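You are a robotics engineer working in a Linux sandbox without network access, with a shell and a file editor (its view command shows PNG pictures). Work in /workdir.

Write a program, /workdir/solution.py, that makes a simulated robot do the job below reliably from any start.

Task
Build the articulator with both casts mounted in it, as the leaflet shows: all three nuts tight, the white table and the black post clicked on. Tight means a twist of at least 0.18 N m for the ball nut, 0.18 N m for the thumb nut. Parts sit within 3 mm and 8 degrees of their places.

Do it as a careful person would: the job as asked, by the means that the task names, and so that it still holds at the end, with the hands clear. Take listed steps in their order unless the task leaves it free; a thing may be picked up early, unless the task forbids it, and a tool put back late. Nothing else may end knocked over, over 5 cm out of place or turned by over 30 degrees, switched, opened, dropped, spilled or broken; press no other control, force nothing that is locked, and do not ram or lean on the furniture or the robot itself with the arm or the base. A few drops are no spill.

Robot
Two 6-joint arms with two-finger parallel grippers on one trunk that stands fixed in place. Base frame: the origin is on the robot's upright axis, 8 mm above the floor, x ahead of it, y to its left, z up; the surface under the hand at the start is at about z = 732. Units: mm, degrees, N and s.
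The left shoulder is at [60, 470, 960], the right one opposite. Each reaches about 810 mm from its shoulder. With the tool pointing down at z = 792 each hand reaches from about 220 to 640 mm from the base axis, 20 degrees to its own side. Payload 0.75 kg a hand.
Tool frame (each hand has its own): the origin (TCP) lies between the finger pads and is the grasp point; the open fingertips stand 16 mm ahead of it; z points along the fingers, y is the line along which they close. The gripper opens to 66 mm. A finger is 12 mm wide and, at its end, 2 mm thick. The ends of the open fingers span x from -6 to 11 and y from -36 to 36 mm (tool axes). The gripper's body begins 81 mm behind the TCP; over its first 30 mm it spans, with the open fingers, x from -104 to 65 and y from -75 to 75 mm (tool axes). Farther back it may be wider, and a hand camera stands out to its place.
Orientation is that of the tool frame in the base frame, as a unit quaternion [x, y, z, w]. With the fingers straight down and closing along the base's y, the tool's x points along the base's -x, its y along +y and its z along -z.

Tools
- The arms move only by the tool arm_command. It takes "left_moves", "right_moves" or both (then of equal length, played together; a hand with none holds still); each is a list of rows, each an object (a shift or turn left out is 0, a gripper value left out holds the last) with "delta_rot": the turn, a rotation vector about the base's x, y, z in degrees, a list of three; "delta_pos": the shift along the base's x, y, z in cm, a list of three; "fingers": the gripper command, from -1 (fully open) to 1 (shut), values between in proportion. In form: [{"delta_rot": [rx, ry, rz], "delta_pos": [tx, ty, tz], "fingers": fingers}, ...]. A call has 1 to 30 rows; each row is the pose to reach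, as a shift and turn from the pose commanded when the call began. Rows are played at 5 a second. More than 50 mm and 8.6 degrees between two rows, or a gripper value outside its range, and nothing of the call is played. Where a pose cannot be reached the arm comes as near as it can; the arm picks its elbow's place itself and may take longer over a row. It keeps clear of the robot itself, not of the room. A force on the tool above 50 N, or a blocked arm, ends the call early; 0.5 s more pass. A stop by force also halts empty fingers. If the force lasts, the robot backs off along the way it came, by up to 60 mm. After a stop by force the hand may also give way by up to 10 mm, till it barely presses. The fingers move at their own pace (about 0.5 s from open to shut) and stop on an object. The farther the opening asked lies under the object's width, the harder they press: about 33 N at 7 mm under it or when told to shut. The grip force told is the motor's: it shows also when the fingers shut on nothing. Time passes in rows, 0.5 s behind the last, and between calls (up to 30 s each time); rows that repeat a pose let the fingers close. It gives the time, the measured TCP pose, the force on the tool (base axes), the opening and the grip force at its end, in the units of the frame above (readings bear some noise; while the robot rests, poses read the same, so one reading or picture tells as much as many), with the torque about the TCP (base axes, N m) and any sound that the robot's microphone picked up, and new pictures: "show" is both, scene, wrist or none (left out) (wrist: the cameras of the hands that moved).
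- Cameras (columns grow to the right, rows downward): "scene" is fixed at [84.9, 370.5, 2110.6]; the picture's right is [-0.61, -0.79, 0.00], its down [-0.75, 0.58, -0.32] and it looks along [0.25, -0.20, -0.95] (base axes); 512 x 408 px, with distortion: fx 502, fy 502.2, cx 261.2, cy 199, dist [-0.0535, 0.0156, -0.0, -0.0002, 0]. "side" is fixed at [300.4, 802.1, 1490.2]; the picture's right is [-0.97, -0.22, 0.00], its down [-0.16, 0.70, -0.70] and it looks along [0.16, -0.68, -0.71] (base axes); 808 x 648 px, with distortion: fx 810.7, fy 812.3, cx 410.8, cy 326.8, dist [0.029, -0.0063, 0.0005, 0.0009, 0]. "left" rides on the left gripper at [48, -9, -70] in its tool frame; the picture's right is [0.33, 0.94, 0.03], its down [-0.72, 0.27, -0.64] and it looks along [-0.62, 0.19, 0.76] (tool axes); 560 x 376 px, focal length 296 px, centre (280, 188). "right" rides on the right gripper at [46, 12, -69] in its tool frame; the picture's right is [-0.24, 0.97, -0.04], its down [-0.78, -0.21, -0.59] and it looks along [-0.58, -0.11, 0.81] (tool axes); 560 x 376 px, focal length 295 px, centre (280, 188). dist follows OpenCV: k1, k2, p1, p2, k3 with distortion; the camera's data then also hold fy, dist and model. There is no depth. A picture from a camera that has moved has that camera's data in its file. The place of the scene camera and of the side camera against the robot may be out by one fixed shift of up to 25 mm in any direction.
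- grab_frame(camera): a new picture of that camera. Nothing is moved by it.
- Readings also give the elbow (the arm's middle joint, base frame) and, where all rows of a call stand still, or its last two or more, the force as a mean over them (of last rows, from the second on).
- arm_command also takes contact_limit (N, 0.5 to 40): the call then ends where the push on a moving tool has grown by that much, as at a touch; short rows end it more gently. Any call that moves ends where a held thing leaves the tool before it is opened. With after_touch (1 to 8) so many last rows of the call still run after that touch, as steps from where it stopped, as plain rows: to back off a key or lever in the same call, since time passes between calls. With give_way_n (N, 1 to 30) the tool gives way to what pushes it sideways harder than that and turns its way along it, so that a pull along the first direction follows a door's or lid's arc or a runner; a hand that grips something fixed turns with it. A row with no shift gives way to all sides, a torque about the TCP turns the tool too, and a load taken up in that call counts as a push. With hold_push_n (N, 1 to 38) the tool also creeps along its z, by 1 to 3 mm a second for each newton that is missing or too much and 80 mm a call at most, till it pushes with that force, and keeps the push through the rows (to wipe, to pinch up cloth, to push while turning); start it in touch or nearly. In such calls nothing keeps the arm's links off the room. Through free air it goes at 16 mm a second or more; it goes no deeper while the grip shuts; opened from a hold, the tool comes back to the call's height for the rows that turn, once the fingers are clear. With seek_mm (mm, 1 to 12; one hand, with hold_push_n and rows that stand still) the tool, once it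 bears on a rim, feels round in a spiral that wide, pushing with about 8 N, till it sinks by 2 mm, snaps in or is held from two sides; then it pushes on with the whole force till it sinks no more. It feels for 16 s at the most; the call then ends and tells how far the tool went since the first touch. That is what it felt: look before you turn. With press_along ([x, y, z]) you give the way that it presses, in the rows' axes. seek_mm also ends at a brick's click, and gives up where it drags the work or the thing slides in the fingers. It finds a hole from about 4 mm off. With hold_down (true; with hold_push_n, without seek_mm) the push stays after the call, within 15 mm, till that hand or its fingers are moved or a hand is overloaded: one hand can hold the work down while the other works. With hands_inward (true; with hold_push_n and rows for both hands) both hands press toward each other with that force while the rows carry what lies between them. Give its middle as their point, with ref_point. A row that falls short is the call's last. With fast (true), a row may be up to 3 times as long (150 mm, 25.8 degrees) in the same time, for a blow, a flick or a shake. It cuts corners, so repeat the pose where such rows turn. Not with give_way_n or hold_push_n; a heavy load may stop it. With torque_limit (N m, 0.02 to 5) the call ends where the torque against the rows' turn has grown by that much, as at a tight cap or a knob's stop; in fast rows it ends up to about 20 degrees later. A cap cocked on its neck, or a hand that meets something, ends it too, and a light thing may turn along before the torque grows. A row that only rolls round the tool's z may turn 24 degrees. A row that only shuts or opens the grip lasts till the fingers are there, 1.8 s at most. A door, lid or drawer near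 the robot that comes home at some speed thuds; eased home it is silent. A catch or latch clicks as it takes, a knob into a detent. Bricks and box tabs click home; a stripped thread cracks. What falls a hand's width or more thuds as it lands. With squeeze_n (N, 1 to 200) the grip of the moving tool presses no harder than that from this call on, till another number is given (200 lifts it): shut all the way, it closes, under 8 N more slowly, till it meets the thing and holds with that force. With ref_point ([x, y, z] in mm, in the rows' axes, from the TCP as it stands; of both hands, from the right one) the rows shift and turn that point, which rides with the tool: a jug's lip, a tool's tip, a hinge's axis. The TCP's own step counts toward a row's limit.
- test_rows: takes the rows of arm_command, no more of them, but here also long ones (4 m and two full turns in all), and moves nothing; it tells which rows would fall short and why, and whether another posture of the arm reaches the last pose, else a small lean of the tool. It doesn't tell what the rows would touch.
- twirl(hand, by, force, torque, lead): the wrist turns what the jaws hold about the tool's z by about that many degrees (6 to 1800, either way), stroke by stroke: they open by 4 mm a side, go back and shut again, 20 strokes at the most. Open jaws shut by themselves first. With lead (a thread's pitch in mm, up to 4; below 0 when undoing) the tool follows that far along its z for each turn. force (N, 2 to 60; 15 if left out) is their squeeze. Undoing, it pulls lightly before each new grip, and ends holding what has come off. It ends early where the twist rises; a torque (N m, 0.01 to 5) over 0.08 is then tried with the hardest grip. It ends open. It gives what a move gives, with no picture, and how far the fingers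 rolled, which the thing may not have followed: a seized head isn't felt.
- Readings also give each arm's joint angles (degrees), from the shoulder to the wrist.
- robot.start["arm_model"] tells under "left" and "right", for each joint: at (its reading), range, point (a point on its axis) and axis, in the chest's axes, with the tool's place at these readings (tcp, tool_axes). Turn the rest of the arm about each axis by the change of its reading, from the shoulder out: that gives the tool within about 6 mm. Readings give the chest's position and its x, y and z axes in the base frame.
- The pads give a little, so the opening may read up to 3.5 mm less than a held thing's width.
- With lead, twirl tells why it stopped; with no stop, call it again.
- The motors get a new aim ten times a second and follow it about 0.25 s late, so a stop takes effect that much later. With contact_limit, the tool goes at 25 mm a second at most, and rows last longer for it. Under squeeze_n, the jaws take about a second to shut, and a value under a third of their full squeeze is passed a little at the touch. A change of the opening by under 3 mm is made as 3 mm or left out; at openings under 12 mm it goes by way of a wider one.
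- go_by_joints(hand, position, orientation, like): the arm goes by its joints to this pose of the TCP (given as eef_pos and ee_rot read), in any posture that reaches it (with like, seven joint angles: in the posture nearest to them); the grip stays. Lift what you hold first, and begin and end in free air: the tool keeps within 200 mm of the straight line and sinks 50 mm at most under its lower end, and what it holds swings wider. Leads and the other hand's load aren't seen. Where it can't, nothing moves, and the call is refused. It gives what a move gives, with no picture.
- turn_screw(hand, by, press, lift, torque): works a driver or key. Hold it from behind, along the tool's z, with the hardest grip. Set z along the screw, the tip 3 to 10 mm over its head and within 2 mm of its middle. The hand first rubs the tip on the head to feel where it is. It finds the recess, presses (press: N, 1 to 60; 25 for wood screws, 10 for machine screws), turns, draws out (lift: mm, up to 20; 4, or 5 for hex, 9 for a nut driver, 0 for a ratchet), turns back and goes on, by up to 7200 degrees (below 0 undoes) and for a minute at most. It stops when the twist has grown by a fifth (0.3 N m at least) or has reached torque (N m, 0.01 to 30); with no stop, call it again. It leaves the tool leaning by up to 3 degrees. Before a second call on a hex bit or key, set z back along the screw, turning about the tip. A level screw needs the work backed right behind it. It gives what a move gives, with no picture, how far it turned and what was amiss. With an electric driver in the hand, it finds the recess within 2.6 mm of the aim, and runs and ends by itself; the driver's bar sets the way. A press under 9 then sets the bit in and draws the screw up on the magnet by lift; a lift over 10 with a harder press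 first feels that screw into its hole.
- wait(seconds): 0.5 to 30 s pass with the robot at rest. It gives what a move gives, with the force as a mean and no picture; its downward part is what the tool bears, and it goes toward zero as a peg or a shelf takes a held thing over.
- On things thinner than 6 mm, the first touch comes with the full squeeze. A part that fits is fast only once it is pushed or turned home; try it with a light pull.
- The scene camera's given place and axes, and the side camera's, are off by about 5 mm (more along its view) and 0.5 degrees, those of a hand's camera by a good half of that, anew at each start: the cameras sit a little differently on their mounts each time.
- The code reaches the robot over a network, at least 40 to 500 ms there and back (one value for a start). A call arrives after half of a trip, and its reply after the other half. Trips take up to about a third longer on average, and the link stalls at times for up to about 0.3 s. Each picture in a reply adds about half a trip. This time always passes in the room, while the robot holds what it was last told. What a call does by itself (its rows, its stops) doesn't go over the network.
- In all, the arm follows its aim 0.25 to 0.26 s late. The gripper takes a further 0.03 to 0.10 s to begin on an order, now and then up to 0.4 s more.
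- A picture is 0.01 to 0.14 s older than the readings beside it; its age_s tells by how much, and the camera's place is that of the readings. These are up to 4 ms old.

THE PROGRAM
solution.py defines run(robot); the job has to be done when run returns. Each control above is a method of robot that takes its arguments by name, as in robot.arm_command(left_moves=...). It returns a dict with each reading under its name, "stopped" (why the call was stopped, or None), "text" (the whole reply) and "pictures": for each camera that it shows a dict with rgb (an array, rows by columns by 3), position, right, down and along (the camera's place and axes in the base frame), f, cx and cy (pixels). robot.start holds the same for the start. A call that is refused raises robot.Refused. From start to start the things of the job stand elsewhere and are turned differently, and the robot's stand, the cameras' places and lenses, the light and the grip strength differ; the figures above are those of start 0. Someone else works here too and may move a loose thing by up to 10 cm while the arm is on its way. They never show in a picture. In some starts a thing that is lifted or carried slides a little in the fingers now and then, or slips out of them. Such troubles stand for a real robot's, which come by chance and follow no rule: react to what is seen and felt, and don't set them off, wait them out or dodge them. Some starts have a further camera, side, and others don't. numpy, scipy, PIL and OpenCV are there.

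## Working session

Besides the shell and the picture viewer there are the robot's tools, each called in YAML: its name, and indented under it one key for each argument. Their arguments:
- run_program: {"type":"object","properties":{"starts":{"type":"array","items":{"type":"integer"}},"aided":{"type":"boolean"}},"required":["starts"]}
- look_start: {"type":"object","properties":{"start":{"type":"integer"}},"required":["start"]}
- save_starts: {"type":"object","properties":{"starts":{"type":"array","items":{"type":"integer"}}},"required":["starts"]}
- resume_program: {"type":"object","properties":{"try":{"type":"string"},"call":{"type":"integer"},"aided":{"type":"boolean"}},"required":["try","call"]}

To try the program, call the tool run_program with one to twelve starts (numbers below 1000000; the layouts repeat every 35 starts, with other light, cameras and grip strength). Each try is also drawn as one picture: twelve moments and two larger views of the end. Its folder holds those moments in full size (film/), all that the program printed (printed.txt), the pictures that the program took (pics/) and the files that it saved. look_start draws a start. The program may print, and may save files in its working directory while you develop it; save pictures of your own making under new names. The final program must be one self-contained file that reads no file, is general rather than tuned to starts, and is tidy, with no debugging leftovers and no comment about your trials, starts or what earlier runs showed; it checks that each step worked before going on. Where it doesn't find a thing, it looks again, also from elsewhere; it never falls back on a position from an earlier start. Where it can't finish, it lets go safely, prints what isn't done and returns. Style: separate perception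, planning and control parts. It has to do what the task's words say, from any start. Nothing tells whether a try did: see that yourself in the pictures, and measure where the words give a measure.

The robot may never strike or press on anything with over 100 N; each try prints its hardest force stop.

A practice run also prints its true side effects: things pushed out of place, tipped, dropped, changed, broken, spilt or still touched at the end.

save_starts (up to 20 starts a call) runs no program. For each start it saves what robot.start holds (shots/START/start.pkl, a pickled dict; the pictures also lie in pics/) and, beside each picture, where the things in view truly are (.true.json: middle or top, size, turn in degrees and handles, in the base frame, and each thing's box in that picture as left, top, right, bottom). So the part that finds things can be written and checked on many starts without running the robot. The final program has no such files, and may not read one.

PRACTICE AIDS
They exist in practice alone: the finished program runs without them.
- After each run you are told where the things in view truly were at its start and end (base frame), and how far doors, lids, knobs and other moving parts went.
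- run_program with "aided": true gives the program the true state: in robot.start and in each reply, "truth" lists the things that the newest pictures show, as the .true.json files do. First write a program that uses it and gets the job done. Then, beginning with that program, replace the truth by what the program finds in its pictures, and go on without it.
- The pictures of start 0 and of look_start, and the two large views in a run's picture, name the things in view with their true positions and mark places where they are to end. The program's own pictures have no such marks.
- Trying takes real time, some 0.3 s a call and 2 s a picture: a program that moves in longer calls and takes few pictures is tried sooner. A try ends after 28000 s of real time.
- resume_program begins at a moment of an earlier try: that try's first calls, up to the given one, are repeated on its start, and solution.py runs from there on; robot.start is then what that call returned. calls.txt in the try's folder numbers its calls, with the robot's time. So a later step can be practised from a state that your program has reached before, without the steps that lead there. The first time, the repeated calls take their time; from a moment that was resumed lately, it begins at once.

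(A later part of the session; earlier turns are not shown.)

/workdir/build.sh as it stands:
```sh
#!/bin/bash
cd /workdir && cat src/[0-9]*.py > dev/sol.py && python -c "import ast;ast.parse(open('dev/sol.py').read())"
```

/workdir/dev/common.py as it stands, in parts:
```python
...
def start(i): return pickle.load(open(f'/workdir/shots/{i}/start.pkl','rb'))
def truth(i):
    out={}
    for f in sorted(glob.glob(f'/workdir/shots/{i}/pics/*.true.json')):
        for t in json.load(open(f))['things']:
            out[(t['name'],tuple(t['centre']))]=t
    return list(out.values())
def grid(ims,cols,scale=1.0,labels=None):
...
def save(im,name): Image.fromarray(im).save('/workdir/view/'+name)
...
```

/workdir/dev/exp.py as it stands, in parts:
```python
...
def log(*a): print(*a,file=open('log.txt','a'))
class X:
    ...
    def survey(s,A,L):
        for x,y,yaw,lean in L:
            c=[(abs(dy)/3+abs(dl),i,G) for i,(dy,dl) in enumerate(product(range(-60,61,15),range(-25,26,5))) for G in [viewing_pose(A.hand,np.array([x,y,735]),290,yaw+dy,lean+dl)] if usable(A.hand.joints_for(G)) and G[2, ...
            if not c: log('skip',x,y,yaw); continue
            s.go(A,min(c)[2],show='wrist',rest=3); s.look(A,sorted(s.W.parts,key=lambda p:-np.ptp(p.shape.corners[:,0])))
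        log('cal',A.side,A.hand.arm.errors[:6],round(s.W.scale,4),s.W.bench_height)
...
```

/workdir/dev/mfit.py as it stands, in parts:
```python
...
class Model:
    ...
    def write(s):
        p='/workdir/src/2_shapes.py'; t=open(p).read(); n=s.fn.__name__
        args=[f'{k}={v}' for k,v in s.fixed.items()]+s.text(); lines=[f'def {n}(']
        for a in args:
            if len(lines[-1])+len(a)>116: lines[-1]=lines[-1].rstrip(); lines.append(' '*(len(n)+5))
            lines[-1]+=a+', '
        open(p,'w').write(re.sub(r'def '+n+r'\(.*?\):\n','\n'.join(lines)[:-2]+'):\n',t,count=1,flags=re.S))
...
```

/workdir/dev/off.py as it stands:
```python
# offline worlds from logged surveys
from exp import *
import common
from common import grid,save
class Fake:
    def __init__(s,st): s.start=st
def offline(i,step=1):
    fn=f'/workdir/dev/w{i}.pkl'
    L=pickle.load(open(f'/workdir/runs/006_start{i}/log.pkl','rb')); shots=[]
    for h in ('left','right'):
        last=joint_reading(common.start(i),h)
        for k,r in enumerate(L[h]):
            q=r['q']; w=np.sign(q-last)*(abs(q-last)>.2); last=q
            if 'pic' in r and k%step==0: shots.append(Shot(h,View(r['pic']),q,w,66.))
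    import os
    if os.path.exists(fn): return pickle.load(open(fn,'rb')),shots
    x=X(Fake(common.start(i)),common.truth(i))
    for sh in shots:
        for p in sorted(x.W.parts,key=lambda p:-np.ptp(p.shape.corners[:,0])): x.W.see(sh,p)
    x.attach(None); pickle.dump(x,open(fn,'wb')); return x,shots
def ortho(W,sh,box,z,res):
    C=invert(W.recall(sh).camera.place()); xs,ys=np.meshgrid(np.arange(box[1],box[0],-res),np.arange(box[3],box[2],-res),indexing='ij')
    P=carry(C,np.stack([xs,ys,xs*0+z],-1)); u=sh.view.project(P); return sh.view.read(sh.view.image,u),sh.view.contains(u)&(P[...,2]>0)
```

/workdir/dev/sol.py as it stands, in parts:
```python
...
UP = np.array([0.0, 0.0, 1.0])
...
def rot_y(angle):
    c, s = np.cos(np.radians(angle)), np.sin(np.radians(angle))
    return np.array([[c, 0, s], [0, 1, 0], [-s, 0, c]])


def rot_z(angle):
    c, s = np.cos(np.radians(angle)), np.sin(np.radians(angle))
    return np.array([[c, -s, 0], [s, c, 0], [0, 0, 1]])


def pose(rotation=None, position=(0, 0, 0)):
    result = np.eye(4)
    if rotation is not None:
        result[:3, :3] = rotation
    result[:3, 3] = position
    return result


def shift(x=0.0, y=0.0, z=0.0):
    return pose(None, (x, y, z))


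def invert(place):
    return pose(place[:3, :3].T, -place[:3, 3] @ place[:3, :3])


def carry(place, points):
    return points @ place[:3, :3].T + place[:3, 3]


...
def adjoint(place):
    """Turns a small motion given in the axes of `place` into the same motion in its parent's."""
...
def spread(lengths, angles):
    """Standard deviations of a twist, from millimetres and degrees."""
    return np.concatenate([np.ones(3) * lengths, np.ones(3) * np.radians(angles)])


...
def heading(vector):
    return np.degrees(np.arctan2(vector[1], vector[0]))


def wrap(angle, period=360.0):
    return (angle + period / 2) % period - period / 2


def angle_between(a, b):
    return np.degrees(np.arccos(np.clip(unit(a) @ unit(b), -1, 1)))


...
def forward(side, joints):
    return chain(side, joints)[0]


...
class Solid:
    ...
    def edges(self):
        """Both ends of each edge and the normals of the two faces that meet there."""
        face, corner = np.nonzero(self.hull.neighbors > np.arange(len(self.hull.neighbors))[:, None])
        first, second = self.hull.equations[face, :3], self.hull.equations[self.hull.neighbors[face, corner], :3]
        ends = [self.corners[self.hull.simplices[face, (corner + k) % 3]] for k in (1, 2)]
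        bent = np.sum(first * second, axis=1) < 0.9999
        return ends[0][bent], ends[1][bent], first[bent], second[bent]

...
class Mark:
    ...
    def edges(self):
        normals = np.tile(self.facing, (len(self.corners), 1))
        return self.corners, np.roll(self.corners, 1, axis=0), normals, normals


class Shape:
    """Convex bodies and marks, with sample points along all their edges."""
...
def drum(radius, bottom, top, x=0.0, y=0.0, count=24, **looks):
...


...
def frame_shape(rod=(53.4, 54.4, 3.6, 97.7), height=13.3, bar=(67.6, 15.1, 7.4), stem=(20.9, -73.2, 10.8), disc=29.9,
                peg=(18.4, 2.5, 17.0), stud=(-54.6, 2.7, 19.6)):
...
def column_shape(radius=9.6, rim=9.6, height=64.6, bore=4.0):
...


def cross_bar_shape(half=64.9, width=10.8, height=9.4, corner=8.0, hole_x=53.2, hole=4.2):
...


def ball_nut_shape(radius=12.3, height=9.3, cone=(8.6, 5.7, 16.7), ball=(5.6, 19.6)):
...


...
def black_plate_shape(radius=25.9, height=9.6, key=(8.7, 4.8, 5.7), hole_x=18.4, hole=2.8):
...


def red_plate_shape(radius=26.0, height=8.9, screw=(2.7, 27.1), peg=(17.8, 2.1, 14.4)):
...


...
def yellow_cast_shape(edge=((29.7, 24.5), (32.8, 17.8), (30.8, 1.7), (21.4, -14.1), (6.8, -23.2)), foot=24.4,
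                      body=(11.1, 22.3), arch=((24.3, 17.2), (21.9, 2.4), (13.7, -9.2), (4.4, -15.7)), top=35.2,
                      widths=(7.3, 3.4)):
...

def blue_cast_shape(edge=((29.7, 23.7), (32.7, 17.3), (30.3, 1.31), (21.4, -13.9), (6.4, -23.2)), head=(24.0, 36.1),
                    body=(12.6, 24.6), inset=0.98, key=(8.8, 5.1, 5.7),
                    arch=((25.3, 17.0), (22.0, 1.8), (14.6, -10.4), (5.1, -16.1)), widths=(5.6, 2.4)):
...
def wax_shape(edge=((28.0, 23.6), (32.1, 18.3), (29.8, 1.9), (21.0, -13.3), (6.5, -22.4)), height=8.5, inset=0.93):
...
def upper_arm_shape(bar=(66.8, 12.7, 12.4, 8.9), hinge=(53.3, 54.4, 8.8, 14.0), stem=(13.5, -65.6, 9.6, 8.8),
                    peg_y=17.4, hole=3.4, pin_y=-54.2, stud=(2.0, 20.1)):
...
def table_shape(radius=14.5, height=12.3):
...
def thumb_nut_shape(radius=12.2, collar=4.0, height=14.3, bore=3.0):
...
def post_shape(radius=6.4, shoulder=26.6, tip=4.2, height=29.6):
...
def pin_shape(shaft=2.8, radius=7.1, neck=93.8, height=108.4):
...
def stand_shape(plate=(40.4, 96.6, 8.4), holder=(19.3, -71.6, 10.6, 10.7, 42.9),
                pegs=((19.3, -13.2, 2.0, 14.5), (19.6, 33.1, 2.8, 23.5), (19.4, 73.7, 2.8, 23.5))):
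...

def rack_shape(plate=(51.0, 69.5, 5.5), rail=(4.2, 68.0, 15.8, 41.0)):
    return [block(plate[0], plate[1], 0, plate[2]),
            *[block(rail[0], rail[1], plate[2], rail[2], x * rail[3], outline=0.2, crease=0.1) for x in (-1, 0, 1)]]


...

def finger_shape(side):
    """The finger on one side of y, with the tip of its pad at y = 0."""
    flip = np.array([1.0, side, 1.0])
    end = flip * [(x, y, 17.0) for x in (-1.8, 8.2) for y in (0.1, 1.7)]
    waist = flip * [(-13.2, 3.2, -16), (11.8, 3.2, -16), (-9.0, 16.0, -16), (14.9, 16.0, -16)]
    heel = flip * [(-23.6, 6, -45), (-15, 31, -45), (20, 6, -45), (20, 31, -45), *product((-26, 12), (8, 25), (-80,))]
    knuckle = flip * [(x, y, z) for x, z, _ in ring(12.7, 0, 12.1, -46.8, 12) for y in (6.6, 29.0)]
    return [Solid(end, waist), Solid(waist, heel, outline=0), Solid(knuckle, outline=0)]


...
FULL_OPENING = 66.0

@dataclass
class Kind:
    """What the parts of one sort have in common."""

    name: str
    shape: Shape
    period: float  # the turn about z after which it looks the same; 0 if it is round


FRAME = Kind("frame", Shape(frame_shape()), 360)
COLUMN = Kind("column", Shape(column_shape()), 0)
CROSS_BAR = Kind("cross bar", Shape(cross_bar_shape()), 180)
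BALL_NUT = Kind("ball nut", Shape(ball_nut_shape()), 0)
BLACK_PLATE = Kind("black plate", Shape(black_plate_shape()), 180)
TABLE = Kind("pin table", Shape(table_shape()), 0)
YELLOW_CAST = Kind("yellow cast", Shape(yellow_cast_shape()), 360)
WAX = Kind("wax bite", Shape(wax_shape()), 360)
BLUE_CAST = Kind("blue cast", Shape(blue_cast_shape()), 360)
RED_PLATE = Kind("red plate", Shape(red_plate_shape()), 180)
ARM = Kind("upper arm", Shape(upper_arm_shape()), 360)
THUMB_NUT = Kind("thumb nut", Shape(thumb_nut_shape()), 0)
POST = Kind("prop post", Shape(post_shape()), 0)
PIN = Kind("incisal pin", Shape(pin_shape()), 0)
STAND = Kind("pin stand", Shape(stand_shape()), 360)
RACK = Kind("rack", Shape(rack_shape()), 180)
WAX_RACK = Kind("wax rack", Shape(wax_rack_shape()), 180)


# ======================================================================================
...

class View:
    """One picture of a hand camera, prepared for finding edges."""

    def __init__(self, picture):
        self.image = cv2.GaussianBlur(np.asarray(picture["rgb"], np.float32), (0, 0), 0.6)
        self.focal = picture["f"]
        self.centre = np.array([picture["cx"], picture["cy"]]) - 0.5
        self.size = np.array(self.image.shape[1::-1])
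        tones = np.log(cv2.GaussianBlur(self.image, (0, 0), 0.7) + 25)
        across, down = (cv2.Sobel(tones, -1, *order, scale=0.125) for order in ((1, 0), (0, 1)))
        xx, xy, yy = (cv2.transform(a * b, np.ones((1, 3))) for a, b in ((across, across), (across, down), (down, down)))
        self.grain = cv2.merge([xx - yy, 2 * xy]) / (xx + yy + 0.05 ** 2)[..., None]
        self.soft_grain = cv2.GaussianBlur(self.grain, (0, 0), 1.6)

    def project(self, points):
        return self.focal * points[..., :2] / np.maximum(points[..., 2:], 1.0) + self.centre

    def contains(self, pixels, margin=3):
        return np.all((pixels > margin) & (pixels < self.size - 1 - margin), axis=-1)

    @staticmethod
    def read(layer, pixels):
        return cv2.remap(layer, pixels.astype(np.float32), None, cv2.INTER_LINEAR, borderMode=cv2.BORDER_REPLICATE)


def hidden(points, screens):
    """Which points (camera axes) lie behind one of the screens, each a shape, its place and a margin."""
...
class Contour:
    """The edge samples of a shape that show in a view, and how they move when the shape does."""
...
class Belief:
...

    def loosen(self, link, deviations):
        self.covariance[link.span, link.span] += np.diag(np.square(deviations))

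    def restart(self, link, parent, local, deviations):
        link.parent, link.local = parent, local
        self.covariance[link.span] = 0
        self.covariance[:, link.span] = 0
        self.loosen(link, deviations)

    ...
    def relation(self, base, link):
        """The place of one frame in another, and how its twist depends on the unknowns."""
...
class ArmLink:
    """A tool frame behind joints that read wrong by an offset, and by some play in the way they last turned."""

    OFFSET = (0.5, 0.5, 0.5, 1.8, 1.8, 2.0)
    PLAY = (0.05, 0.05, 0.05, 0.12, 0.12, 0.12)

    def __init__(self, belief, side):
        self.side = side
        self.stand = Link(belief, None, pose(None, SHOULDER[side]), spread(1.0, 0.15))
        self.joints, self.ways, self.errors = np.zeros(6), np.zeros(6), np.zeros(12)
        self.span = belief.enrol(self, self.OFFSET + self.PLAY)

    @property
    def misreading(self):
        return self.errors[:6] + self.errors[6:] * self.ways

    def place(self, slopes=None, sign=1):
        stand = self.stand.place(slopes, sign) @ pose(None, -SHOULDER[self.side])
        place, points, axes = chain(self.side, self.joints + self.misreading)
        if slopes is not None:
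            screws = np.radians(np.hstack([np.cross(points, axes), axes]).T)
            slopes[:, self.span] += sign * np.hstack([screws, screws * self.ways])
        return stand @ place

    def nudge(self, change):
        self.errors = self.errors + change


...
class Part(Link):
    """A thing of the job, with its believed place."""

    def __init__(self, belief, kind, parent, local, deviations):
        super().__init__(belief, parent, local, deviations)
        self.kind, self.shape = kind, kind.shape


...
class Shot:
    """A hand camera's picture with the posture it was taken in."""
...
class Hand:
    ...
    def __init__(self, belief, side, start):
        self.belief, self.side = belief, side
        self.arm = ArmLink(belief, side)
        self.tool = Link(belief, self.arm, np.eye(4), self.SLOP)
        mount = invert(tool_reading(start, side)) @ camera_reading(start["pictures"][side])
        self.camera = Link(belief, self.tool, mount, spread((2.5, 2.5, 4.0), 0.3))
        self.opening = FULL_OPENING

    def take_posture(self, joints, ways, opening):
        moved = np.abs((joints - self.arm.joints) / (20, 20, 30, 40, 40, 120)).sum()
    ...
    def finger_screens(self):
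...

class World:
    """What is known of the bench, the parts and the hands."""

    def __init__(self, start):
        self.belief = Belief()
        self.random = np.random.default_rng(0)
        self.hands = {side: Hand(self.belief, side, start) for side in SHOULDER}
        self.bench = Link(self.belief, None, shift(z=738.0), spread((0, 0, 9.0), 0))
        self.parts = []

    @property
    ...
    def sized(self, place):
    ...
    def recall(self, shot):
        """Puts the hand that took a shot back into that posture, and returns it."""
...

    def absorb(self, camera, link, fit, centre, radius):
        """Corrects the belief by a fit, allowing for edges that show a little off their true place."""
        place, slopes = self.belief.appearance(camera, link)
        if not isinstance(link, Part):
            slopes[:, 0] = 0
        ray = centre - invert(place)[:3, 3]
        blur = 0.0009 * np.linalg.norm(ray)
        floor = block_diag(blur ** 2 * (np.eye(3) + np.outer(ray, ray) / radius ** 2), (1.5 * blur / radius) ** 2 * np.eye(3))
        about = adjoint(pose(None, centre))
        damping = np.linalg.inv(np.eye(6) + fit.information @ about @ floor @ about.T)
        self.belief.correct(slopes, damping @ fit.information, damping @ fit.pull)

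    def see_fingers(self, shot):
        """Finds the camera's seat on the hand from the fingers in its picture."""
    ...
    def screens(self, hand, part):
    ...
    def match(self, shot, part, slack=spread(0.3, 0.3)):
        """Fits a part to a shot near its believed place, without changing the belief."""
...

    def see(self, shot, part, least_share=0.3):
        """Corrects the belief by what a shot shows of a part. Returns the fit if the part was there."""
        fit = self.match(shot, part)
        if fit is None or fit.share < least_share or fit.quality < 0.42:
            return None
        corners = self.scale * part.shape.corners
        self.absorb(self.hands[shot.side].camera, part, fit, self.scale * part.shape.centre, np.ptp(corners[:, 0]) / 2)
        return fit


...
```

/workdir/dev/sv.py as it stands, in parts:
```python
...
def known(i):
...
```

```bash
cd /workdir/dev; export OPENBLAS_NUM_THREADS=1; rm -f ../view/a.png; cat > cls.py <<'E'
from sv import *
TINTS={"bench":((-0.08,0,0),(0.27,0.035,0.03)),"navy":((-0.64,-0.11,-0.40),(0.25,0.09,0.12)),"teal":((-0.55,-0.55,-0.36),(0.4,0.17,0.12)),
"black":((-1.1,0.09,-0.03),(0.3,0.06,0.055)),"white":((0.42,0.11,0.0),(0.22,0.045,0.045)),"steel":((0.05,0.10,-0.045),(0.35,0.045,0.035)),"sky":((-0.1,-0.1,-0.2),(0.25,0.08,0.07)),
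"gold":((-0.4,0.33,0.9),(0.5,0.14,0.42)),"yellow":((-0.02,0.24,0.48),(0.25,0.08,0.16)),"red":((-0.6,1.15,0.57),(0.27,0.28,0.28)),"pink":((-0.05,0.73,0.2),(0.18,0.13,0.14))}
PAL=np.array([(90,140,90),(0,0,200),(0,200,200),(0,0,0),(255,255,255),(160,160,160),(120,180,255),(200,120,0),(255,255,0),(255,0,0),(255,150,180),(120,0,120)])
def feat(im):
    l=np.log(im+10); return np.stack([l.mean(-1),l[...,0]-l[...,1],(l[...,0]+l[...,1])/2-l[...,2]],-1)
ims=[]
for i,ks in ((2,(6,14)),(7,(5,11)),(9,(4,12)),(19,(6,13)),(31,(8,15)),(28,(5,14))):
    x,shots=known(i)
    for k in ks:
        s=shots[k]; b=np.median(np.vstack([feat(im[ok&(im.max(2)>70)]) for t in shots if t.side==s.side for im,ok in [ortho(x.W,t,(300,600,-500,500),740,8)]]),0)
        f=feat(s.view.image)-b; L=np.array([(1+(((f-m)/d)**2).sum(-1)/6)**-5 for m,d in TINTS.values()]+[0*f[...,0]+.003]); L/=L.sum(0)
        ims+=[s.view.image.astype(np.uint8),np.tensordot(L,PAL,(0,0)).astype(np.uint8)]
save(grid(ims,4,.75),'a.png')
E
python cls.py
```

```text
(no output)
```

View /workdir/view/a.png

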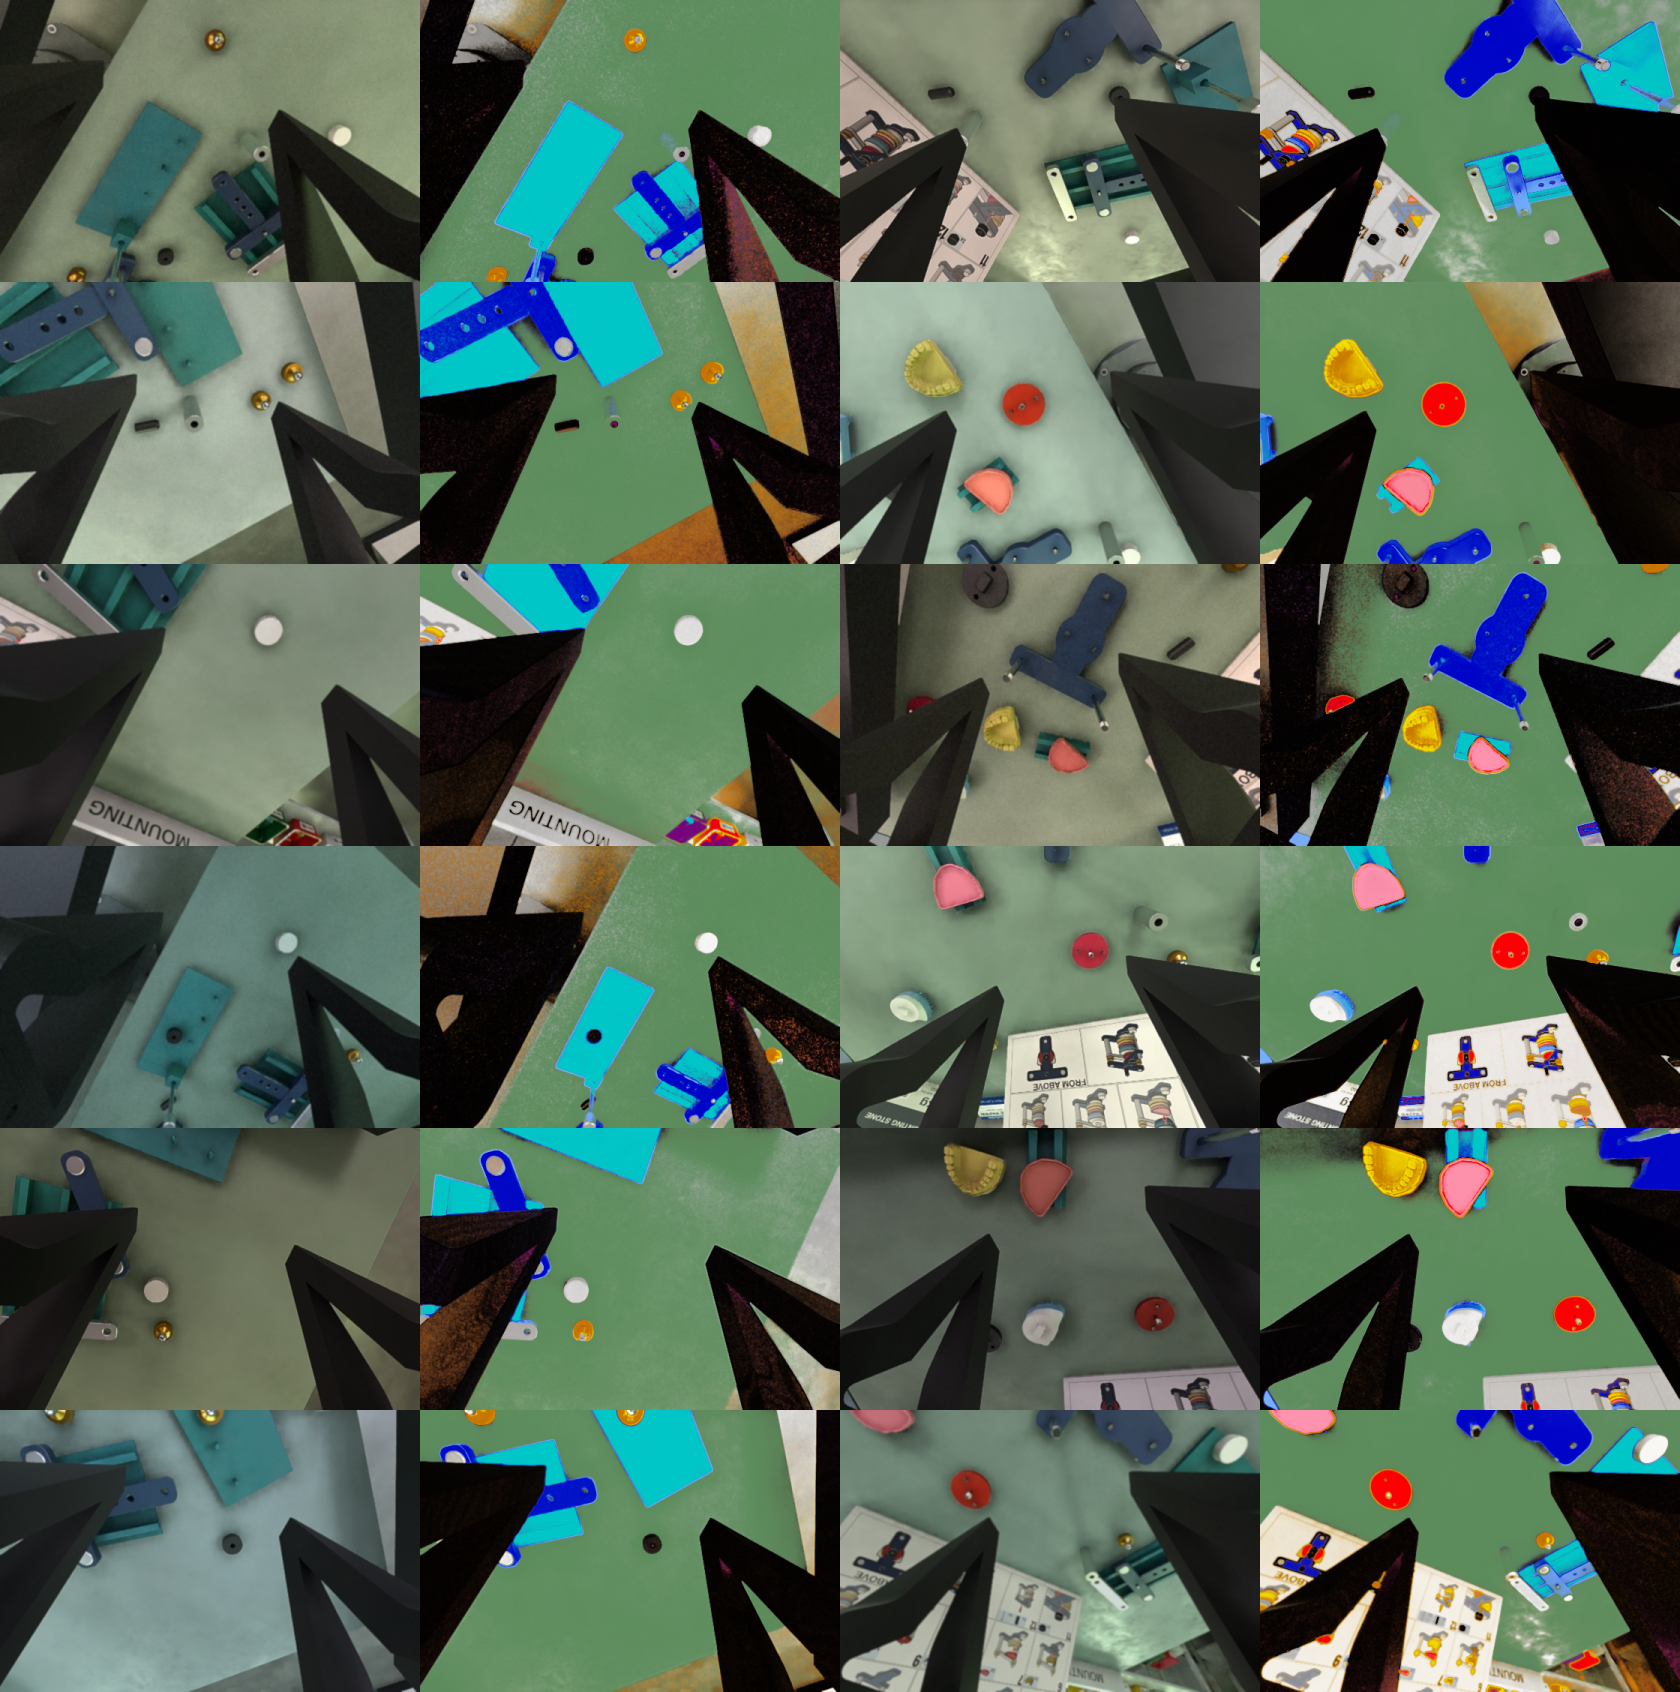

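```bash
cd /workdir; export OPENBLAS_NUM_THREADS=1; cp -r src /tmp/src_old; cp dev/sol.py dev/sol_old.py
python - <<'E'
def sub(fn,*pairs):
    s=open(fn).read()
    for a,b in pairs:
        assert s.count(a)==1,(fn,a,s.count(a)); s=s.replace(a,b)
    open(fn,'w').write(s)
s=open('src/2_shapes.py').read()
a=s.index('def rack_shape'); b=s.index('def finger_shape'); s=s[:a]+s[b:]
s=s[:s.index('@dataclass')]+'''class Kind:
    """What the parts of one sort have in common.

    It looks the same after a turn of `period` about z, or after any turn if that is 0. `tints` are its
    colours, or those of its `patch` where only a patch of it stands out."""

    def __init__(self, name, pieces, period, tints, patch=None):
        self.name, self.shape, self.period, self.tints = name, Shape(pieces), period, tints.split()
        self.patch = Shape([patch]) if patch else self.shape


FRAME = Kind("frame", frame_shape(), 360, "navy")
COLUMN = Kind("column", column_shape(), 0, "hole", drum(3.4, 64.0, 64.6))
CROSS_BAR = Kind("cross bar", cross_bar_shape(), 180, "steel white")
BALL_NUT = Kind("ball nut", ball_nut_shape(), 0, "gold yellow")
BLACK_PLATE = Kind("black plate", black_plate_shape(), 180, "black")
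TABLE = Kind("white table", table_shape(), 0, "white")
YELLOW_CAST = Kind("yellow cast", yellow_cast_shape(), 360, "gold yellow")
WAX = Kind("wax bite", wax_shape(), 360, "pink")
BLUE_CAST = Kind("blue cast", blue_cast_shape(), 360, "white steel sky")
RED_PLATE = Kind("red plate", red_plate_shape(), 180, "red")
ARM = Kind("upper arm", upper_arm_shape(), 360, "navy sky")
THUMB_NUT = Kind("thumb nut", thumb_nut_shape(), 0, "black")
POST = Kind("black post", post_shape(), 0, "black")
PIN = Kind("incisal pin", pin_shape(), 0, "steel white", drum(6.5, 107.8, 108.4))
STAND = Kind("pin stand", stand_shape(), 360, "teal")
'''
open('src/2_shapes.py','w').write(s)
sub('src/3_fit.py',('''class View:
    """One picture of a hand camera, prepared for finding edges."""
''','''# Colours as lightness, redness and yellowness relative to the bench's, each with its spread.
TINTS = {"bench": ((-0.05, 0.0, 0.0), (0.25, 0.035, 0.035)), "shade": ((-0.55, 0.0, 0.0), (0.2, 0.04, 0.04)),
         "floor": ((-0.1, 0.2, 0.06), (0.35, 0.05, 0.07)), "teal": ((-0.55, -0.55, -0.36), (0.4, 0.17, 0.12)),
         "navy": ((-0.64, -0.11, -0.4), (0.25, 0.09, 0.12)), "sky": ((-0.1, -0.1, -0.2), (0.25, 0.08, 0.07)),
         "black": ((-1.15, 0.09, -0.03), (0.28, 0.06, 0.055)), "steel": ((0.0, 0.1, -0.045), (0.3, 0.045, 0.035)),
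         "white": ((0.42, 0.11, 0.0), (0.22, 0.05, 0.05)), "gold": ((-0.4, 0.33, 0.9), (0.5, 0.14, 0.35)),
         "yellow": ((-0.02, 0.24, 0.48), (0.25, 0.08, 0.16)), "red": ((-0.6, 1.15, 0.57), (0.27, 0.28, 0.28)),
         "pink": ((-0.05, 0.73, 0.2), (0.2, 0.14, 0.14))}


def colour_of(rgb):
    red, green, blue = np.moveaxis(np.log(rgb + 10), -1, 0)
    return np.stack([(red + green + blue) / 3, red - green, (red + green) / 2 - blue], axis=-1)


class View:
    """One picture of a hand camera, prepared for finding edges and colours."""
'''),('''1.6)

    def project''','''1.6)
        self.tints = None

    def tint(self, names, bench_colour):
        """How likely each pixel has one of these tints. A hole is a small spot darker than its rim."""
        if self.tints is None:
            colours = colour_of(self.image) - bench_colour
            odds = [(1 + cv2.transform((colours - np.float32(mean)) ** 2, 1 / np.square([width])) / 6) ** -5
                    for mean, width in TINTS.values()]
            self.tints = dict(zip(TINTS, np.uint8(255 * np.array(odds) / (sum(odds) + 0.003))))
            rims = cv2.morphologyEx(colours[..., 0], cv2.MORPH_CLOSE, np.ones((21, 21)))
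            self.tints["hole"] = np.uint8(255 * np.clip(1.6 * (rims - colours[..., 0]) - 0.3, 0, 1))
        return sum(self.tints[name] / np.float32(255) for name in names)

    def silhouette(self, shape, place):
        mask = np.zeros(self.image.shape[:2], np.uint8)
        for solid in shape.solids:
            corners = carry(place, solid.corners)
            if corners[:, 2].max() > 10:
                cv2.fillConvexPoly(mask, cv2.convexHull(np.int32(8 * self.project(corners))), 1, shift=3)
        return mask

    def project'''))
sub('src/4_belief.py',('''    def loosen(self, link, deviations):
        self.covariance[link.span, link.span] += np.diag(np.square(deviations))

    def restart(self, link, parent, local, deviations):''','''    def snapshot(self):
        return self.scale, self.covariance.copy(), [dict(vars(link)) for link in self.links]

    def restore(self, snapshot):
        self.scale, self.covariance = snapshot[0], snapshot[1].copy()
        for link, state in zip(self.links, snapshot[2]):
            vars(link).update(state)

    def loosen(self, link, deviations, about=np.eye(4)):
        """Allows for a frame having moved, along and about the axes of a place in it."""
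        ways = adjoint(about) * deviations
        self.covariance[link.span, link.span] += ways @ ways.T

    def restart(self, link, parent, local, deviations, about=np.eye(4)):'''),('''        self.covariance[:, link.span] = 0
        self.loosen(link, deviations)''','''        self.covariance[:, link.span] = 0
        self.loosen(link, deviations, about)'''),('(0.5, 0.5, 0.5, 1.8, 1.8, 2.0)','(0.5, 0.5, 0.5, 2.0, 2.0, 2.3)'))
sub('src/5_world.py',('''    def __init__(self, belief, kind, parent, local, deviations):
        super().__init__(belief, parent, local, deviations)
        self.kind, self.shape = kind, kind.shape
''','''    def __init__(self, belief, kind):
        super().__init__(belief, None, np.eye(4), np.zeros(6))
        self.kind, self.shape = kind, kind.shape
'''),('''        self.opening = FULL_OPENING

''','''        self.opening, self.bench_colour = FULL_OPENING, None

'''),('''        self.parts = []
''','''        self.kit = [Part(self.belief, kind) for kind in KIT]

    @property
    def parts(self):
        """The parts whose place is known."""
        return [part for part in self.kit if part.parent]

    def part(self, kind):
        return next(part for part in self.kit if part.kind is kind)
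'''),('''class World:''','''KIT = (FRAME, RED_PLATE, YELLOW_CAST, WAX, ARM, STAND, PIN, BLACK_PLATE, BLUE_CAST, CROSS_BAR, BALL_NUT, BALL_NUT,
       TABLE, THUMB_NUT, POST, COLUMN, COLUMN)  # the most striking first


class World:'''),('''def absorb(self, camera, link, fit, centre, radius):''','''def absorb(self, camera, link, fit, centre, radius, blur=0.0009):'''),('blur = 0.0009 * np','blur = blur * np'))
s=open('src/5_world.py').read()
s=s[:s.index('    def see(self')]+'''    def likeness(self, shot, part, place):
        """How much more of a part's colours there is inside its outline than around it."""
        hand, view = self.hands[shot.side], shot.view
        inside = view.silhouette(part.kind.patch, self.sized(place))
        around = cv2.dilate(inside, np.ones((9, 9))) - cv2.dilate(inside, np.ones((3, 3)))
        shown = sum(view.silhouette(*screen[:2]) for screen in self.screens(hand, part) if screen[0] is not STAND.shape) == 0
        tint = view.tint(part.kind.tints, hand.bench_colour)
        return sum(sign * (tint[(mask > 0) & shown].sum() + 2.5 + sign) / (mask[shown].sum() + 5.0)
                   for sign, mask in ((1, inside), (-1, around)))

    def see(self, shot, part, least_share=0.3, least_likeness=None):
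        """Corrects the belief by what a shot shows of a part.

        Returns the evidence that the part is there: negative if it is missing, 0 if it cannot show."""
        fit = self.match(shot, part)
        if fit is None or fit.share < least_share:
            return 0.0
        evidence = fit.quality - 0.42
        if least_likeness is not None:
            likeness = self.likeness(shot, part, fit.place) - least_likeness
            evidence = min(evidence, likeness) if min(evidence, likeness) < 0 else evidence + 0.3 * likeness
        if evidence > 0:
            radius = self.scale * np.ptp(part.shape.corners[:, 0]) / 2
            self.absorb(self.hands[shot.side].camera, part, fit, self.scale * part.shape.centre, radius,
                        0.004 if part.kind is STAND else 0.0009)
        return fit.share * evidence
'''
open('src/5_world.py','w').write(s)
E
cat > src/6_find.py <<'E'


WORK_AREA = np.array([[170.0, -600.0], [790.0, 570.0]])
RACK_HEIGHT = 15.5  # the wax, the cross bar and the upper arm come on racks


def level_grid(area, step):
    return np.stack(np.meshgrid(*[np.arange(*ends, step) for ends in area.T], [0.0], indexing="ij"), axis=-1)[:, :, 0]


def resting(shape, rotation, spot, scale):
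    """The place of a shape that is turned so and rests with its middle over a spot."""
    turned = scale * shape.corners @ rotation.T
    return pose(rotation, spot - (*(scale * rotation @ shape.centre)[:2], turned[:, 2].min() * (rotation[2, 2] < 0.99)))


class Finder:
    """Finds parts whose place is not known: colours propose places, and edges confirm one of them."""

    def __init__(self, world):
        self.world = world

    def open_pixels(self, shot):
        """Where in a shot neither a finger nor a known part shows."""
        world, hand = self.world, self.world.recall(shot)
        back = invert(hand.camera.place())
        mask = cv2.dilate(sum(shot.view.silhouette(*screen[:2]) for screen in hand.finger_screens()), np.ones((9, 9)))
        for part in world.parts:
            if part.kind is not STAND:
                mask |= shot.view.silhouette(part.shape, back @ world.sized(part.place()))
        return np.float32(cv2.dilate(mask, np.ones((5, 5))) == 0)

    def tint_map(self, shots, tints, points):
        """Whether points (bench axes) show these tints in the shots: from -0.5 to 0.5, and 0 where unseen."""
        votes, weights = 0.0, 0.3
        for shot in shots:
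            hand = self.world.recall(shot)
            seen = cv2.transform(np.float32(points), (invert(hand.camera.place()) @ self.world.bench.place())[:3])
            pixels = shot.view.project(seen)
            tint, shown = cv2.split(shot.view.read(cv2.merge([shot.view.tint(tints, hand.bench_colour),
                                                              self.open_pixels(shot)]), pixels))
            shown = shown * shot.view.contains(pixels) * (seen[..., 2] > 20) / (0.5 + (seen[..., 2] / 500) ** 2)
            votes, weights = votes + shown * (tint - 0.5), weights + shown
        return np.float32(votes / weights)

    def learn_bench_colour(self, shots):
        for side, hand in self.world.hands.items():
            points = carry(self.world.bench.place(), level_grid(np.array([[300, -500], [600, 500]]), 10.0))
            samples = []
            for shot in (shot for shot in shots if shot.side == side):
                pixels = shot.view.project(carry(invert(self.world.recall(shot).camera.place()), points))
                shown = shot.view.contains(pixels) & (shot.view.read(self.open_pixels(shot), pixels) > 0.9)
                samples.append(shot.view.read(shot.view.image, pixels)[shown])
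            hand.bench_colour = np.median(colour_of(np.vstack(samples)), axis=0)

    def support(self, points):
        """The height of the stand's plate at the points that lie over it, else 0."""
        stand = self.world.part(STAND)
        if not stand.parent:
            return np.zeros(points.shape[:-1])
        corner = stand.shape.solids[0].corners.max(0)
        return corner[2] * np.all(np.abs(carry(invert(stand.local), points)[..., :2]) < corner[:2], axis=-1)

    def propose(self, kind, shots, area, posture, height):
        """The likeliest places (bench axes) for a part in this posture, in groups that differ by yaw alone."""
        scale, step = self.world.scale, np.clip(kind.patch.radius / 12, 1.5, 4.0)
        rest = self.world.sized(resting(kind.shape, posture, np.zeros(3), scale))
        solids = [carry(rest, solid.corners) for solid in kind.patch.solids]
        widest = max(solids, key=lambda corners: np.ptp(corners[:, 0]) * np.ptp(corners[:, 1]))
        spots = level_grid(area, step)
        spots[..., 2] = self.support(spots) if height is None else height
        tints = self.tint_map(shots, kind.tints, spots + UP * (widest[:, 2].max() - 0.3 * np.ptp(widest[:, 2])))
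        half = int(scale * kind.patch.radius / step) + 5
        yaws = np.arange(0, max(kind.period, 1) if abs(posture[2, 2]) > 0.99 else 360, 10 if kind.shape.radius > 60 else 15)
        scores = []
        for yaw in yaws:
            inside = np.zeros((2 * half + 1,) * 2, np.float32)
            for corners in solids:
                outline = np.int32(8 * ((corners @ rot_z(yaw).T)[:, 1::-1] / step + half))
                cv2.fillConvexPoly(inside, cv2.convexHull(outline), 1, shift=3)
            around = cv2.dilate(inside, cv2.getStructuringElement(cv2.MORPH_ELLIPSE, (7, 7))) - inside
            scores.append(cv2.filter2D(tints, -1, inside / inside.sum() - around / around.sum(), borderType=cv2.BORDER_CONSTANT))
        best, groups = np.max(scores, axis=0), []
        while len(groups) < 4 and best.max() > 0.12:
            cell = np.unravel_index(best.argmax(), best.shape)
            groups.append([resting(kind.shape, rot_z(yaw) @ posture, spots[cell], scale)
                           for yaw, score in zip(yaws, scores) if score[cell] > best[cell] - 0.1])
            best[(np.linalg.norm(spots - spots[cell], axis=-1) < 0.4 * kind.shape.radius) | (best < 0.5 * best[cell])] = 0
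        return groups

    def choose(self, part, places, shots, loose):
        """Believes the part to be at that one of the places where the shots show it best, if they show it at all."""
        world, belief = self.world, self.world.belief
        before = belief.snapshot()
        best = 0.25, before
        for place in places:
            level = pose(place[:3, :3].T, world.scale * part.shape.centre * (1, 1, place[2, 2] < 0.99))
            size = 1.5 + part.shape.radius / 40
            belief.restart(part, world.bench, place, spread((size, size, 0.05 + loose), (loose, loose, 5.0)), level)
            evidence = sum(world.see(shot, part, 0.4, 0.15) for shot in sorted(shots, key=lambda shot: -self.outlook(shot, part)))
            if evidence > best[0]:
                best = evidence, belief.snapshot()
            belief.restore(before)
        belief.restore(best[1])
        return best[0] * (best[1] is not before)

    def outlook(self, shot, part):
        """The share of a part's corners that lie in a shot, clear of the fingers."""
        hand = self.world.hands[shot.side]
        corners = carry(invert(forward(shot.side, shot.joints + hand.arm.errors[:6]) @ hand.camera.local) @ part.place(),
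                        part.shape.corners[::4])
        return np.mean(shot.view.contains(shot.view.project(corners), 10) & ~hidden(corners, hand.finger_screens()))

    def find(self, part, shots, area=WORK_AREA, postures=(np.eye(3),), heights=(None,)):
        part.parent = None
        batches = [shots] if self.world.parts else [[shot] for shot in shots]
        places = [place for batch, posture, height in product(batches, postures, heights)
                  for group in self.propose(part.kind, batch, area, posture, height)[:4 if len(batches) == 1 else 1]
                  for place in group]
        return self.choose(part, places, shots, 3.0 if any(heights) else 0.0)

    def find_kit(self, shots):
        """Looks for all parts that are not found yet, as they lie at the start."""
        world = self.world
        for part in world.kit:
            if part.parent:
                continue
            if part.kind is PIN:
                stand = world.part(STAND)
                if stand.parent:
                    self.choose(part, [stand.local @ shift(*stand.shape.solids[1].centre[:2], 8.4)], shots, 1.0)
            else:
                part.ev = self.find(part, shots, postures=[rot_y(90 * (part.kind is POST))],
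                          heights=[RACK_HEIGHT if part.kind in (WAX, CROSS_BAR, ARM) else None])
E
./build.sh; cd dev
cat > tf.py <<'E'
from sol import *
import common,glob,pickle,time,sys
from common import grid,save
np.set_printoptions(precision=1,suppress=True,linewidth=250)
KIND={'articulator frame':FRAME,'upper arm':ARM,'cross bar':CROSS_BAR,'black mounting plate':BLACK_PLATE,'red mounting plate':RED_PLATE,'wax bite':WAX,'yellow mounted cast':YELLOW_CAST,'blue mounted cast':BLUE_CAST,'pin table':TABLE,'thumb nut':THUMB_NUT,'ball nut':BALL_NUT,'column':COLUMN,'prop post':POST,'incisal pin':PIN}
STARTS=[2,3,5,7,9,12,19,20,21,25,28,31]
def load(i,run='*'):
    st,L=pickle.load(open(sorted(glob.glob(f'/workdir/runs/{run}_start{i}/survey.pkl'))[-1],'rb'))
    return st,[Shot(h,View(p),q,w,o) for h,p,q,w,o in L]
def errors(W,T):
    o=[]
    for p in W.kit:
        if not p.parent: o.append(f'MISSING {p.kind.name}'); continue
        if p.kind is STAND: continue
        P=p.place(); c=carry(W.sized(P),p.shape.centre); t=min((t for t in T if KIND[t['name']] is p.kind),key=lambda t:np.linalg.norm(t['centre']-c))
        d=c-t['centre']; dy=wrap(heading(P[:3,2])-t['yaw']) if p.kind is POST else wrap(heading(P[:3,0])-t['yaw'],p.kind.period) if p.kind.period else 0
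        tl=angle_between(P[:3,2],UP)-t.get('tilt',0)-90*(p.kind is POST)
        if np.linalg.norm(d)>6 or abs(dy)>4 or abs(tl)>4: o.append(f'{p.kind.name} {d} {dy:.0f} {tl:.0f}')
    return o
def det(i):
    st,shots=load(i); W=World(st); F=Finder(W)
    for s in shots: W.see_fingers(s)
    F.learn_bench_colour(shots); F.find_kit(shots); return W,F,shots
if __name__=='__main__':
  for i in [int(a) for a in sys.argv[1:]] or STARTS:
    t=time.time(); W,F,shots=det(i); print(i,round(time.time()-t),round(W.scale,3),errors(W,common.truth(i%35)),np.array([getattr(p,'ev',0) for p in W.kit]),flush=True)
E
python tf.py 2 3 5 7 9 12 > /tmp/a.txt 2>&1 & python tf.py 19 20 21 25 28 31 >/tmp/b.txt 2>&1; wait; cat /tmp/a.txt /tmp/b.txt
```

```text
2 29 0.957 ['MISSING incisal pin', 'white table [ 4.3 -4.2 -0.7] 0 0', 'black post [ 1.4 -4.4 -0.9] -2 -91'] [2.4 2.5 1.5 3.  1.7 1.9 0.  2.5 1.3 2.4 2.  2.  3.1 1.8 3.4 0.9 0.7]
3 29 1.028 ['black post [ 1.8 -2.5 -1. ] -94 -90'] [3.3 2.6 2.5 2.7 2.  1.4 0.  2.6 1.8 2.  2.5 2.2 3.3 2.  1.6 2.  1.9]
5 29 1.014 ['black plate [ 124.8 -333.7    0.6] 7 0', 'black post [ 2.9 -2.8 -0.1] 2 -91'] [2.  1.4 1.1 2.1 2.  1.6 0.  0.6 0.5 2.5 1.8 1.6 3.  3.  2.4 1.7 1.1]
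7 30 1.028 ['frame [-7.6  5.3 -0.2] 1 0', 'red plate [-6.2  4.2  0.5] 0 0', 'yellow cast [-4.9  4.2 -0.3] 1 0', 'wax bite [-6.9  4.3 -0.6] 1 1', 'upper arm [-10.6   4.8  -0.6] 0 0', 'incisal pin [-9.2  5.1 -1.5] 0 -1', 'black plate [-6.9  6.   0.5] 1 0', 'blue cast [-5.2  6.8  0.1] -0 0', 'cross bar [-10.9   6.   -1.3] 1 1', 'ball nut [-11.9   3.2   0.5] 0 0', 'ball nut [-11.7   2.1   0.5] 0 0', 'white table [-9.1  3.2 -0.1] 0 0', 'thumb nut [-12.4   5.8   0.5] 0 0', 'black post [-11.9   5.   -0.3] 1 -91', 'column [-12.    4.4  -0.4] 0 0', 'column [-8.2  3.8 -0.4] 0 0'] [2.5 2.9 1.8 2.1 1.4 1.5 0.  1.9 1.  1.5 2.1 1.9 1.8 1.1 1.5 2.1 1.5]
9 27 1.004 ['frame [ 7.5 -0.4 -1.9] 1 0', 'MISSING red plate', 'yellow cast [ 8.9 -0.1 -1.3] 1 0', 'wax bite [ 9.2  0.5 -1.5] 1 2', 'upper arm [ 4.6  1.4 -3.8] 0 0', 'incisal pin [ 6.  -0.3 -2.2] 0 0', 'black plate [ 8.1 -1.4 -1.3] 0 0', 'blue cast [10.2 -0.2 -1. ] -0 0', 'thumb nut [ 7.1 -1.3 -1.3] 0 0', 'black post [ 6.4  0.6 -1. ] 0 -91', 'column [ 6.1  0.9 -1.8] 0 0', 'column [ 6.3 -0.6 -1.8] 0 0'] [1.4 0.  1.7 2.2 2.7 2.3 0.  1.8 0.4 2.6 3.3 1.9 1.4 1.8 3.7 1.8 1.7]
12 34 0.985 ['frame [ 7.8 -0.5  0.2] -0 0', 'red plate [9.3 0.3 0.5] -1 0', 'yellow cast [9.4 0.6 0.4] 0 0', 'wax bite [ 9.1 -0.6  0.2] -0 2', 'upper arm [8.3 0.8 0.3] -0 1', 'incisal pin [ 8.2  1.1 -0.4] 0 1', 'black plate [ 9.5 -0.3  1.6] 0 0', 'MISSING blue cast', 'cross bar [9.1 0.8 0.5] 0 2', 'ball nut [ 8.6 -0.1  0.5] 0 0', 'ball nut [8.4 0.5 0.5] 0 0', 'white table [ 8.8 -0.3  1.2] 0 0', 'thumb nut [8.6 0.4 0.7] 0 0', 'black post [ 8.2  0.9 -0.6] -1 -91', 'column [9.  0.4 0.7] 0 0', 'column [8.6 0.4 0.7] 0 0'] [1.9 1.4 1.1 2.5 3.1 2.2 0.  2.5 0.  2.7 2.6 2.4 2.7 1.9 1.7 2.2 1.9]
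19 33 0.961 ['black post [ 3.7 -1.7 -1. ] -0 -91'] [2.  2.7 1.9 3.2 2.2 1.6 0.  3.1 1.5 1.8 2.5 2.2 2.9 1.8 4.3 2.9 1. ]
20 39 1.012 ['cross bar [1.7 1.1 1.3] -0 5', 'black post [1.9 0.8 1.3] -1 -91'] [2.  2.3 3.7 2.1 1.5 1.1 0.  2.3 1.6 1.6 0.7 0.7 3.4 1.4 1.6 1.6 1. ]
21 35 0.999 ['black post [-0.1  1.2 -0.7] 179 -91'] [2.9 2.2 1.1 2.3 2.4 2.  0.  3.  2.  2.2 2.3 2.2 2.5 2.5 1.2 1.9 1.4]
25 32 0.977 ['black post [-1.7 -4.4 -0.6] -0 -91'] [2.6 2.4 2.2 3.1 2.5 1.7 0.  3.  1.8 1.3 1.9 1.9 1.4 1.4 2.2 1.4 1.4]
28 36 0.994 ['black post [-2.6  0.2 -1.6] 0 -91'] [2.  2.5 2.  2.2 1.4 1.5 0.  2.  1.8 2.3 2.4 1.5 2.  1.5 2.1 1.8 0.3]
31 34 0.962 ['frame [6.7 2.6 1.3] -0 0', 'red plate [6.7 3.4 1.4] -0 0', 'yellow cast [7.4 1.8 1.3] -0 0', 'wax bite [6.5 1.8 1.4] 0 1', 'upper arm [5.8 2.9 1. ] 0 1', 'MISSING pin stand', 'MISSING incisal pin', 'black plate [6.6 2.6 2.7] -0 0', 'blue cast [7.7 2.7 1.4] 0 0', 'cross bar [6.2 2.6 1. ] 0 0', 'ball nut [6.2 2.4 1.4] 0 0', 'white table [6.1 2.7 1.3] 0 0', 'thumb nut [6.4 2.  1.7] 0 0', 'black post [5.8 2.4 2. ] 1 -91', 'column [6.2 2.9 1.2] 0 0', 'column [ 1.4  6.2 -7.8] 0 0'] [1.  3.7 1.5 2.  1.4 0.  0.  1.2 1.6 2.2 2.4 1.6 2.3 0.3 1.7 1.2 1. ]
```

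```bash
cd /workdir; export OPENBLAS_NUM_THREADS=1; rm -f view/a.png
cat > dev/ed.py <<'E'
def sub(fn,*pairs):
    fn='/workdir/src/'+fn if '/' not in fn else fn
    s=open(fn).read()
    for a,b in pairs:
        assert s.count(a)==1,(fn,a,s.count(a)); s=s.replace(a,b)
    open(fn,'w').write(s)
def between(fn,a,b,new):
    fn='/workdir/src/'+fn; s=open(fn).read(); i=s.index(a); j=s.index(b,i+1) if b else len(s); open(fn,'w').write(s[:i]+new+s[j:])
E
cd dev; python - <<'E'
from ed import *
sub('5_world.py',('''        return sum(sign * (tint[(mask > 0) & shown].sum() + 2.5 + sign) / (mask[shown].sum() + 5.0)
                   for sign, mask in ((1, inside), (-1, around)))''','''        within, without = (tint[(mask > 0) & shown].sum() / max(mask[shown].sum(), 0.3 * mask.sum(), 1) for mask in (inside, around))
        return within - without'''))
sub('./tf.py',("    o=[]\n","    o=[]; A=np.array([carry(W.sized(p.place()),p.shape.centre) for p in W.parts if p.kind is not STAND]); B=np.array([min((t['centre'] for t in T),key=lambda t:np.linalg.norm(t-c)) for c in A]); g=np.linalg.norm(A-B-np.median(A-B,0),axis=1)<8; A,B=A[g],B[g]; R=Rotation.align_vectors(B-B.mean(0),A-A.mean(0))[0].as_matrix(); G=pose(R,B.mean(0)-R@A.mean(0)); o.append(str((A-B).mean(0)))\n"),("P=p.place();","P=G@p.place();"),("-90*(p.kind is POST)",""),("norm(d)>6","norm(d)>2.5"))
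E
cat >> tf.py <<'E'
def crops(W,shots,c,parts=(),r=45,k=2):
    o=[]
    for s in shots:
        h=W.recall(s); p=carry(invert(h.camera.place()),np.array(c,float)); u=s.view.project(p)
        if p[2]<30 or not s.view.contains(u) or hidden(p[None],h.finger_screens())[0]: continue
        im=cv2.resize(cv2.getRectSubPix(s.view.image.astype(np.uint8),(2*r,2*r),tuple(u)),None,fx=k,fy=k,interpolation=cv2.INTER_CUBIC)
        for q in parts:
            if q.parent:
                for v in ((Contour(s.view,q.shape,W.belief.relation(h.camera,q)[0],W.scale).pixels-u+r)*k).astype(int):
                    if 0<=v.min() and v.max()<2*r*k: im[v[1],v[0]]=(255,0,255)
        o.append(im)
    return (o+[np.zeros((2*r*k,2*r*k,3),np.uint8)]*8)[:8]
E
../build.sh; python - <<'E'
from tf import *
o=[]
for i,k,c in ((3,POST,(566,127,753)),(2,PIN,(334,65,830)),(12,BLUE_CAST,(260,-222,766)),(31,STAND,(250,370,760))):
    W,F,shots=det(i); print(errors(W,common.truth(i))); o+=crops(W,shots,c,[W.part(k),W.part(STAND)],*((45,2) if k is POST else (90,1)))
save(grid(o,8),'a.png')
E
```

```text
['[ 2.2 -1.9 -0.8]', 'black post [-0.5 -0.5 -0.2] -94 -0']
['[ 2.5 -3.6 -0.9]', 'MISSING incisal pin']
['[8.7 0.3 0.5]', 'MISSING blue cast']
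['[6.  2.1 0.9]', 'MISSING pin stand', 'MISSING incisal pin', 'MISSING thumb nut', 'MISSING column']
```

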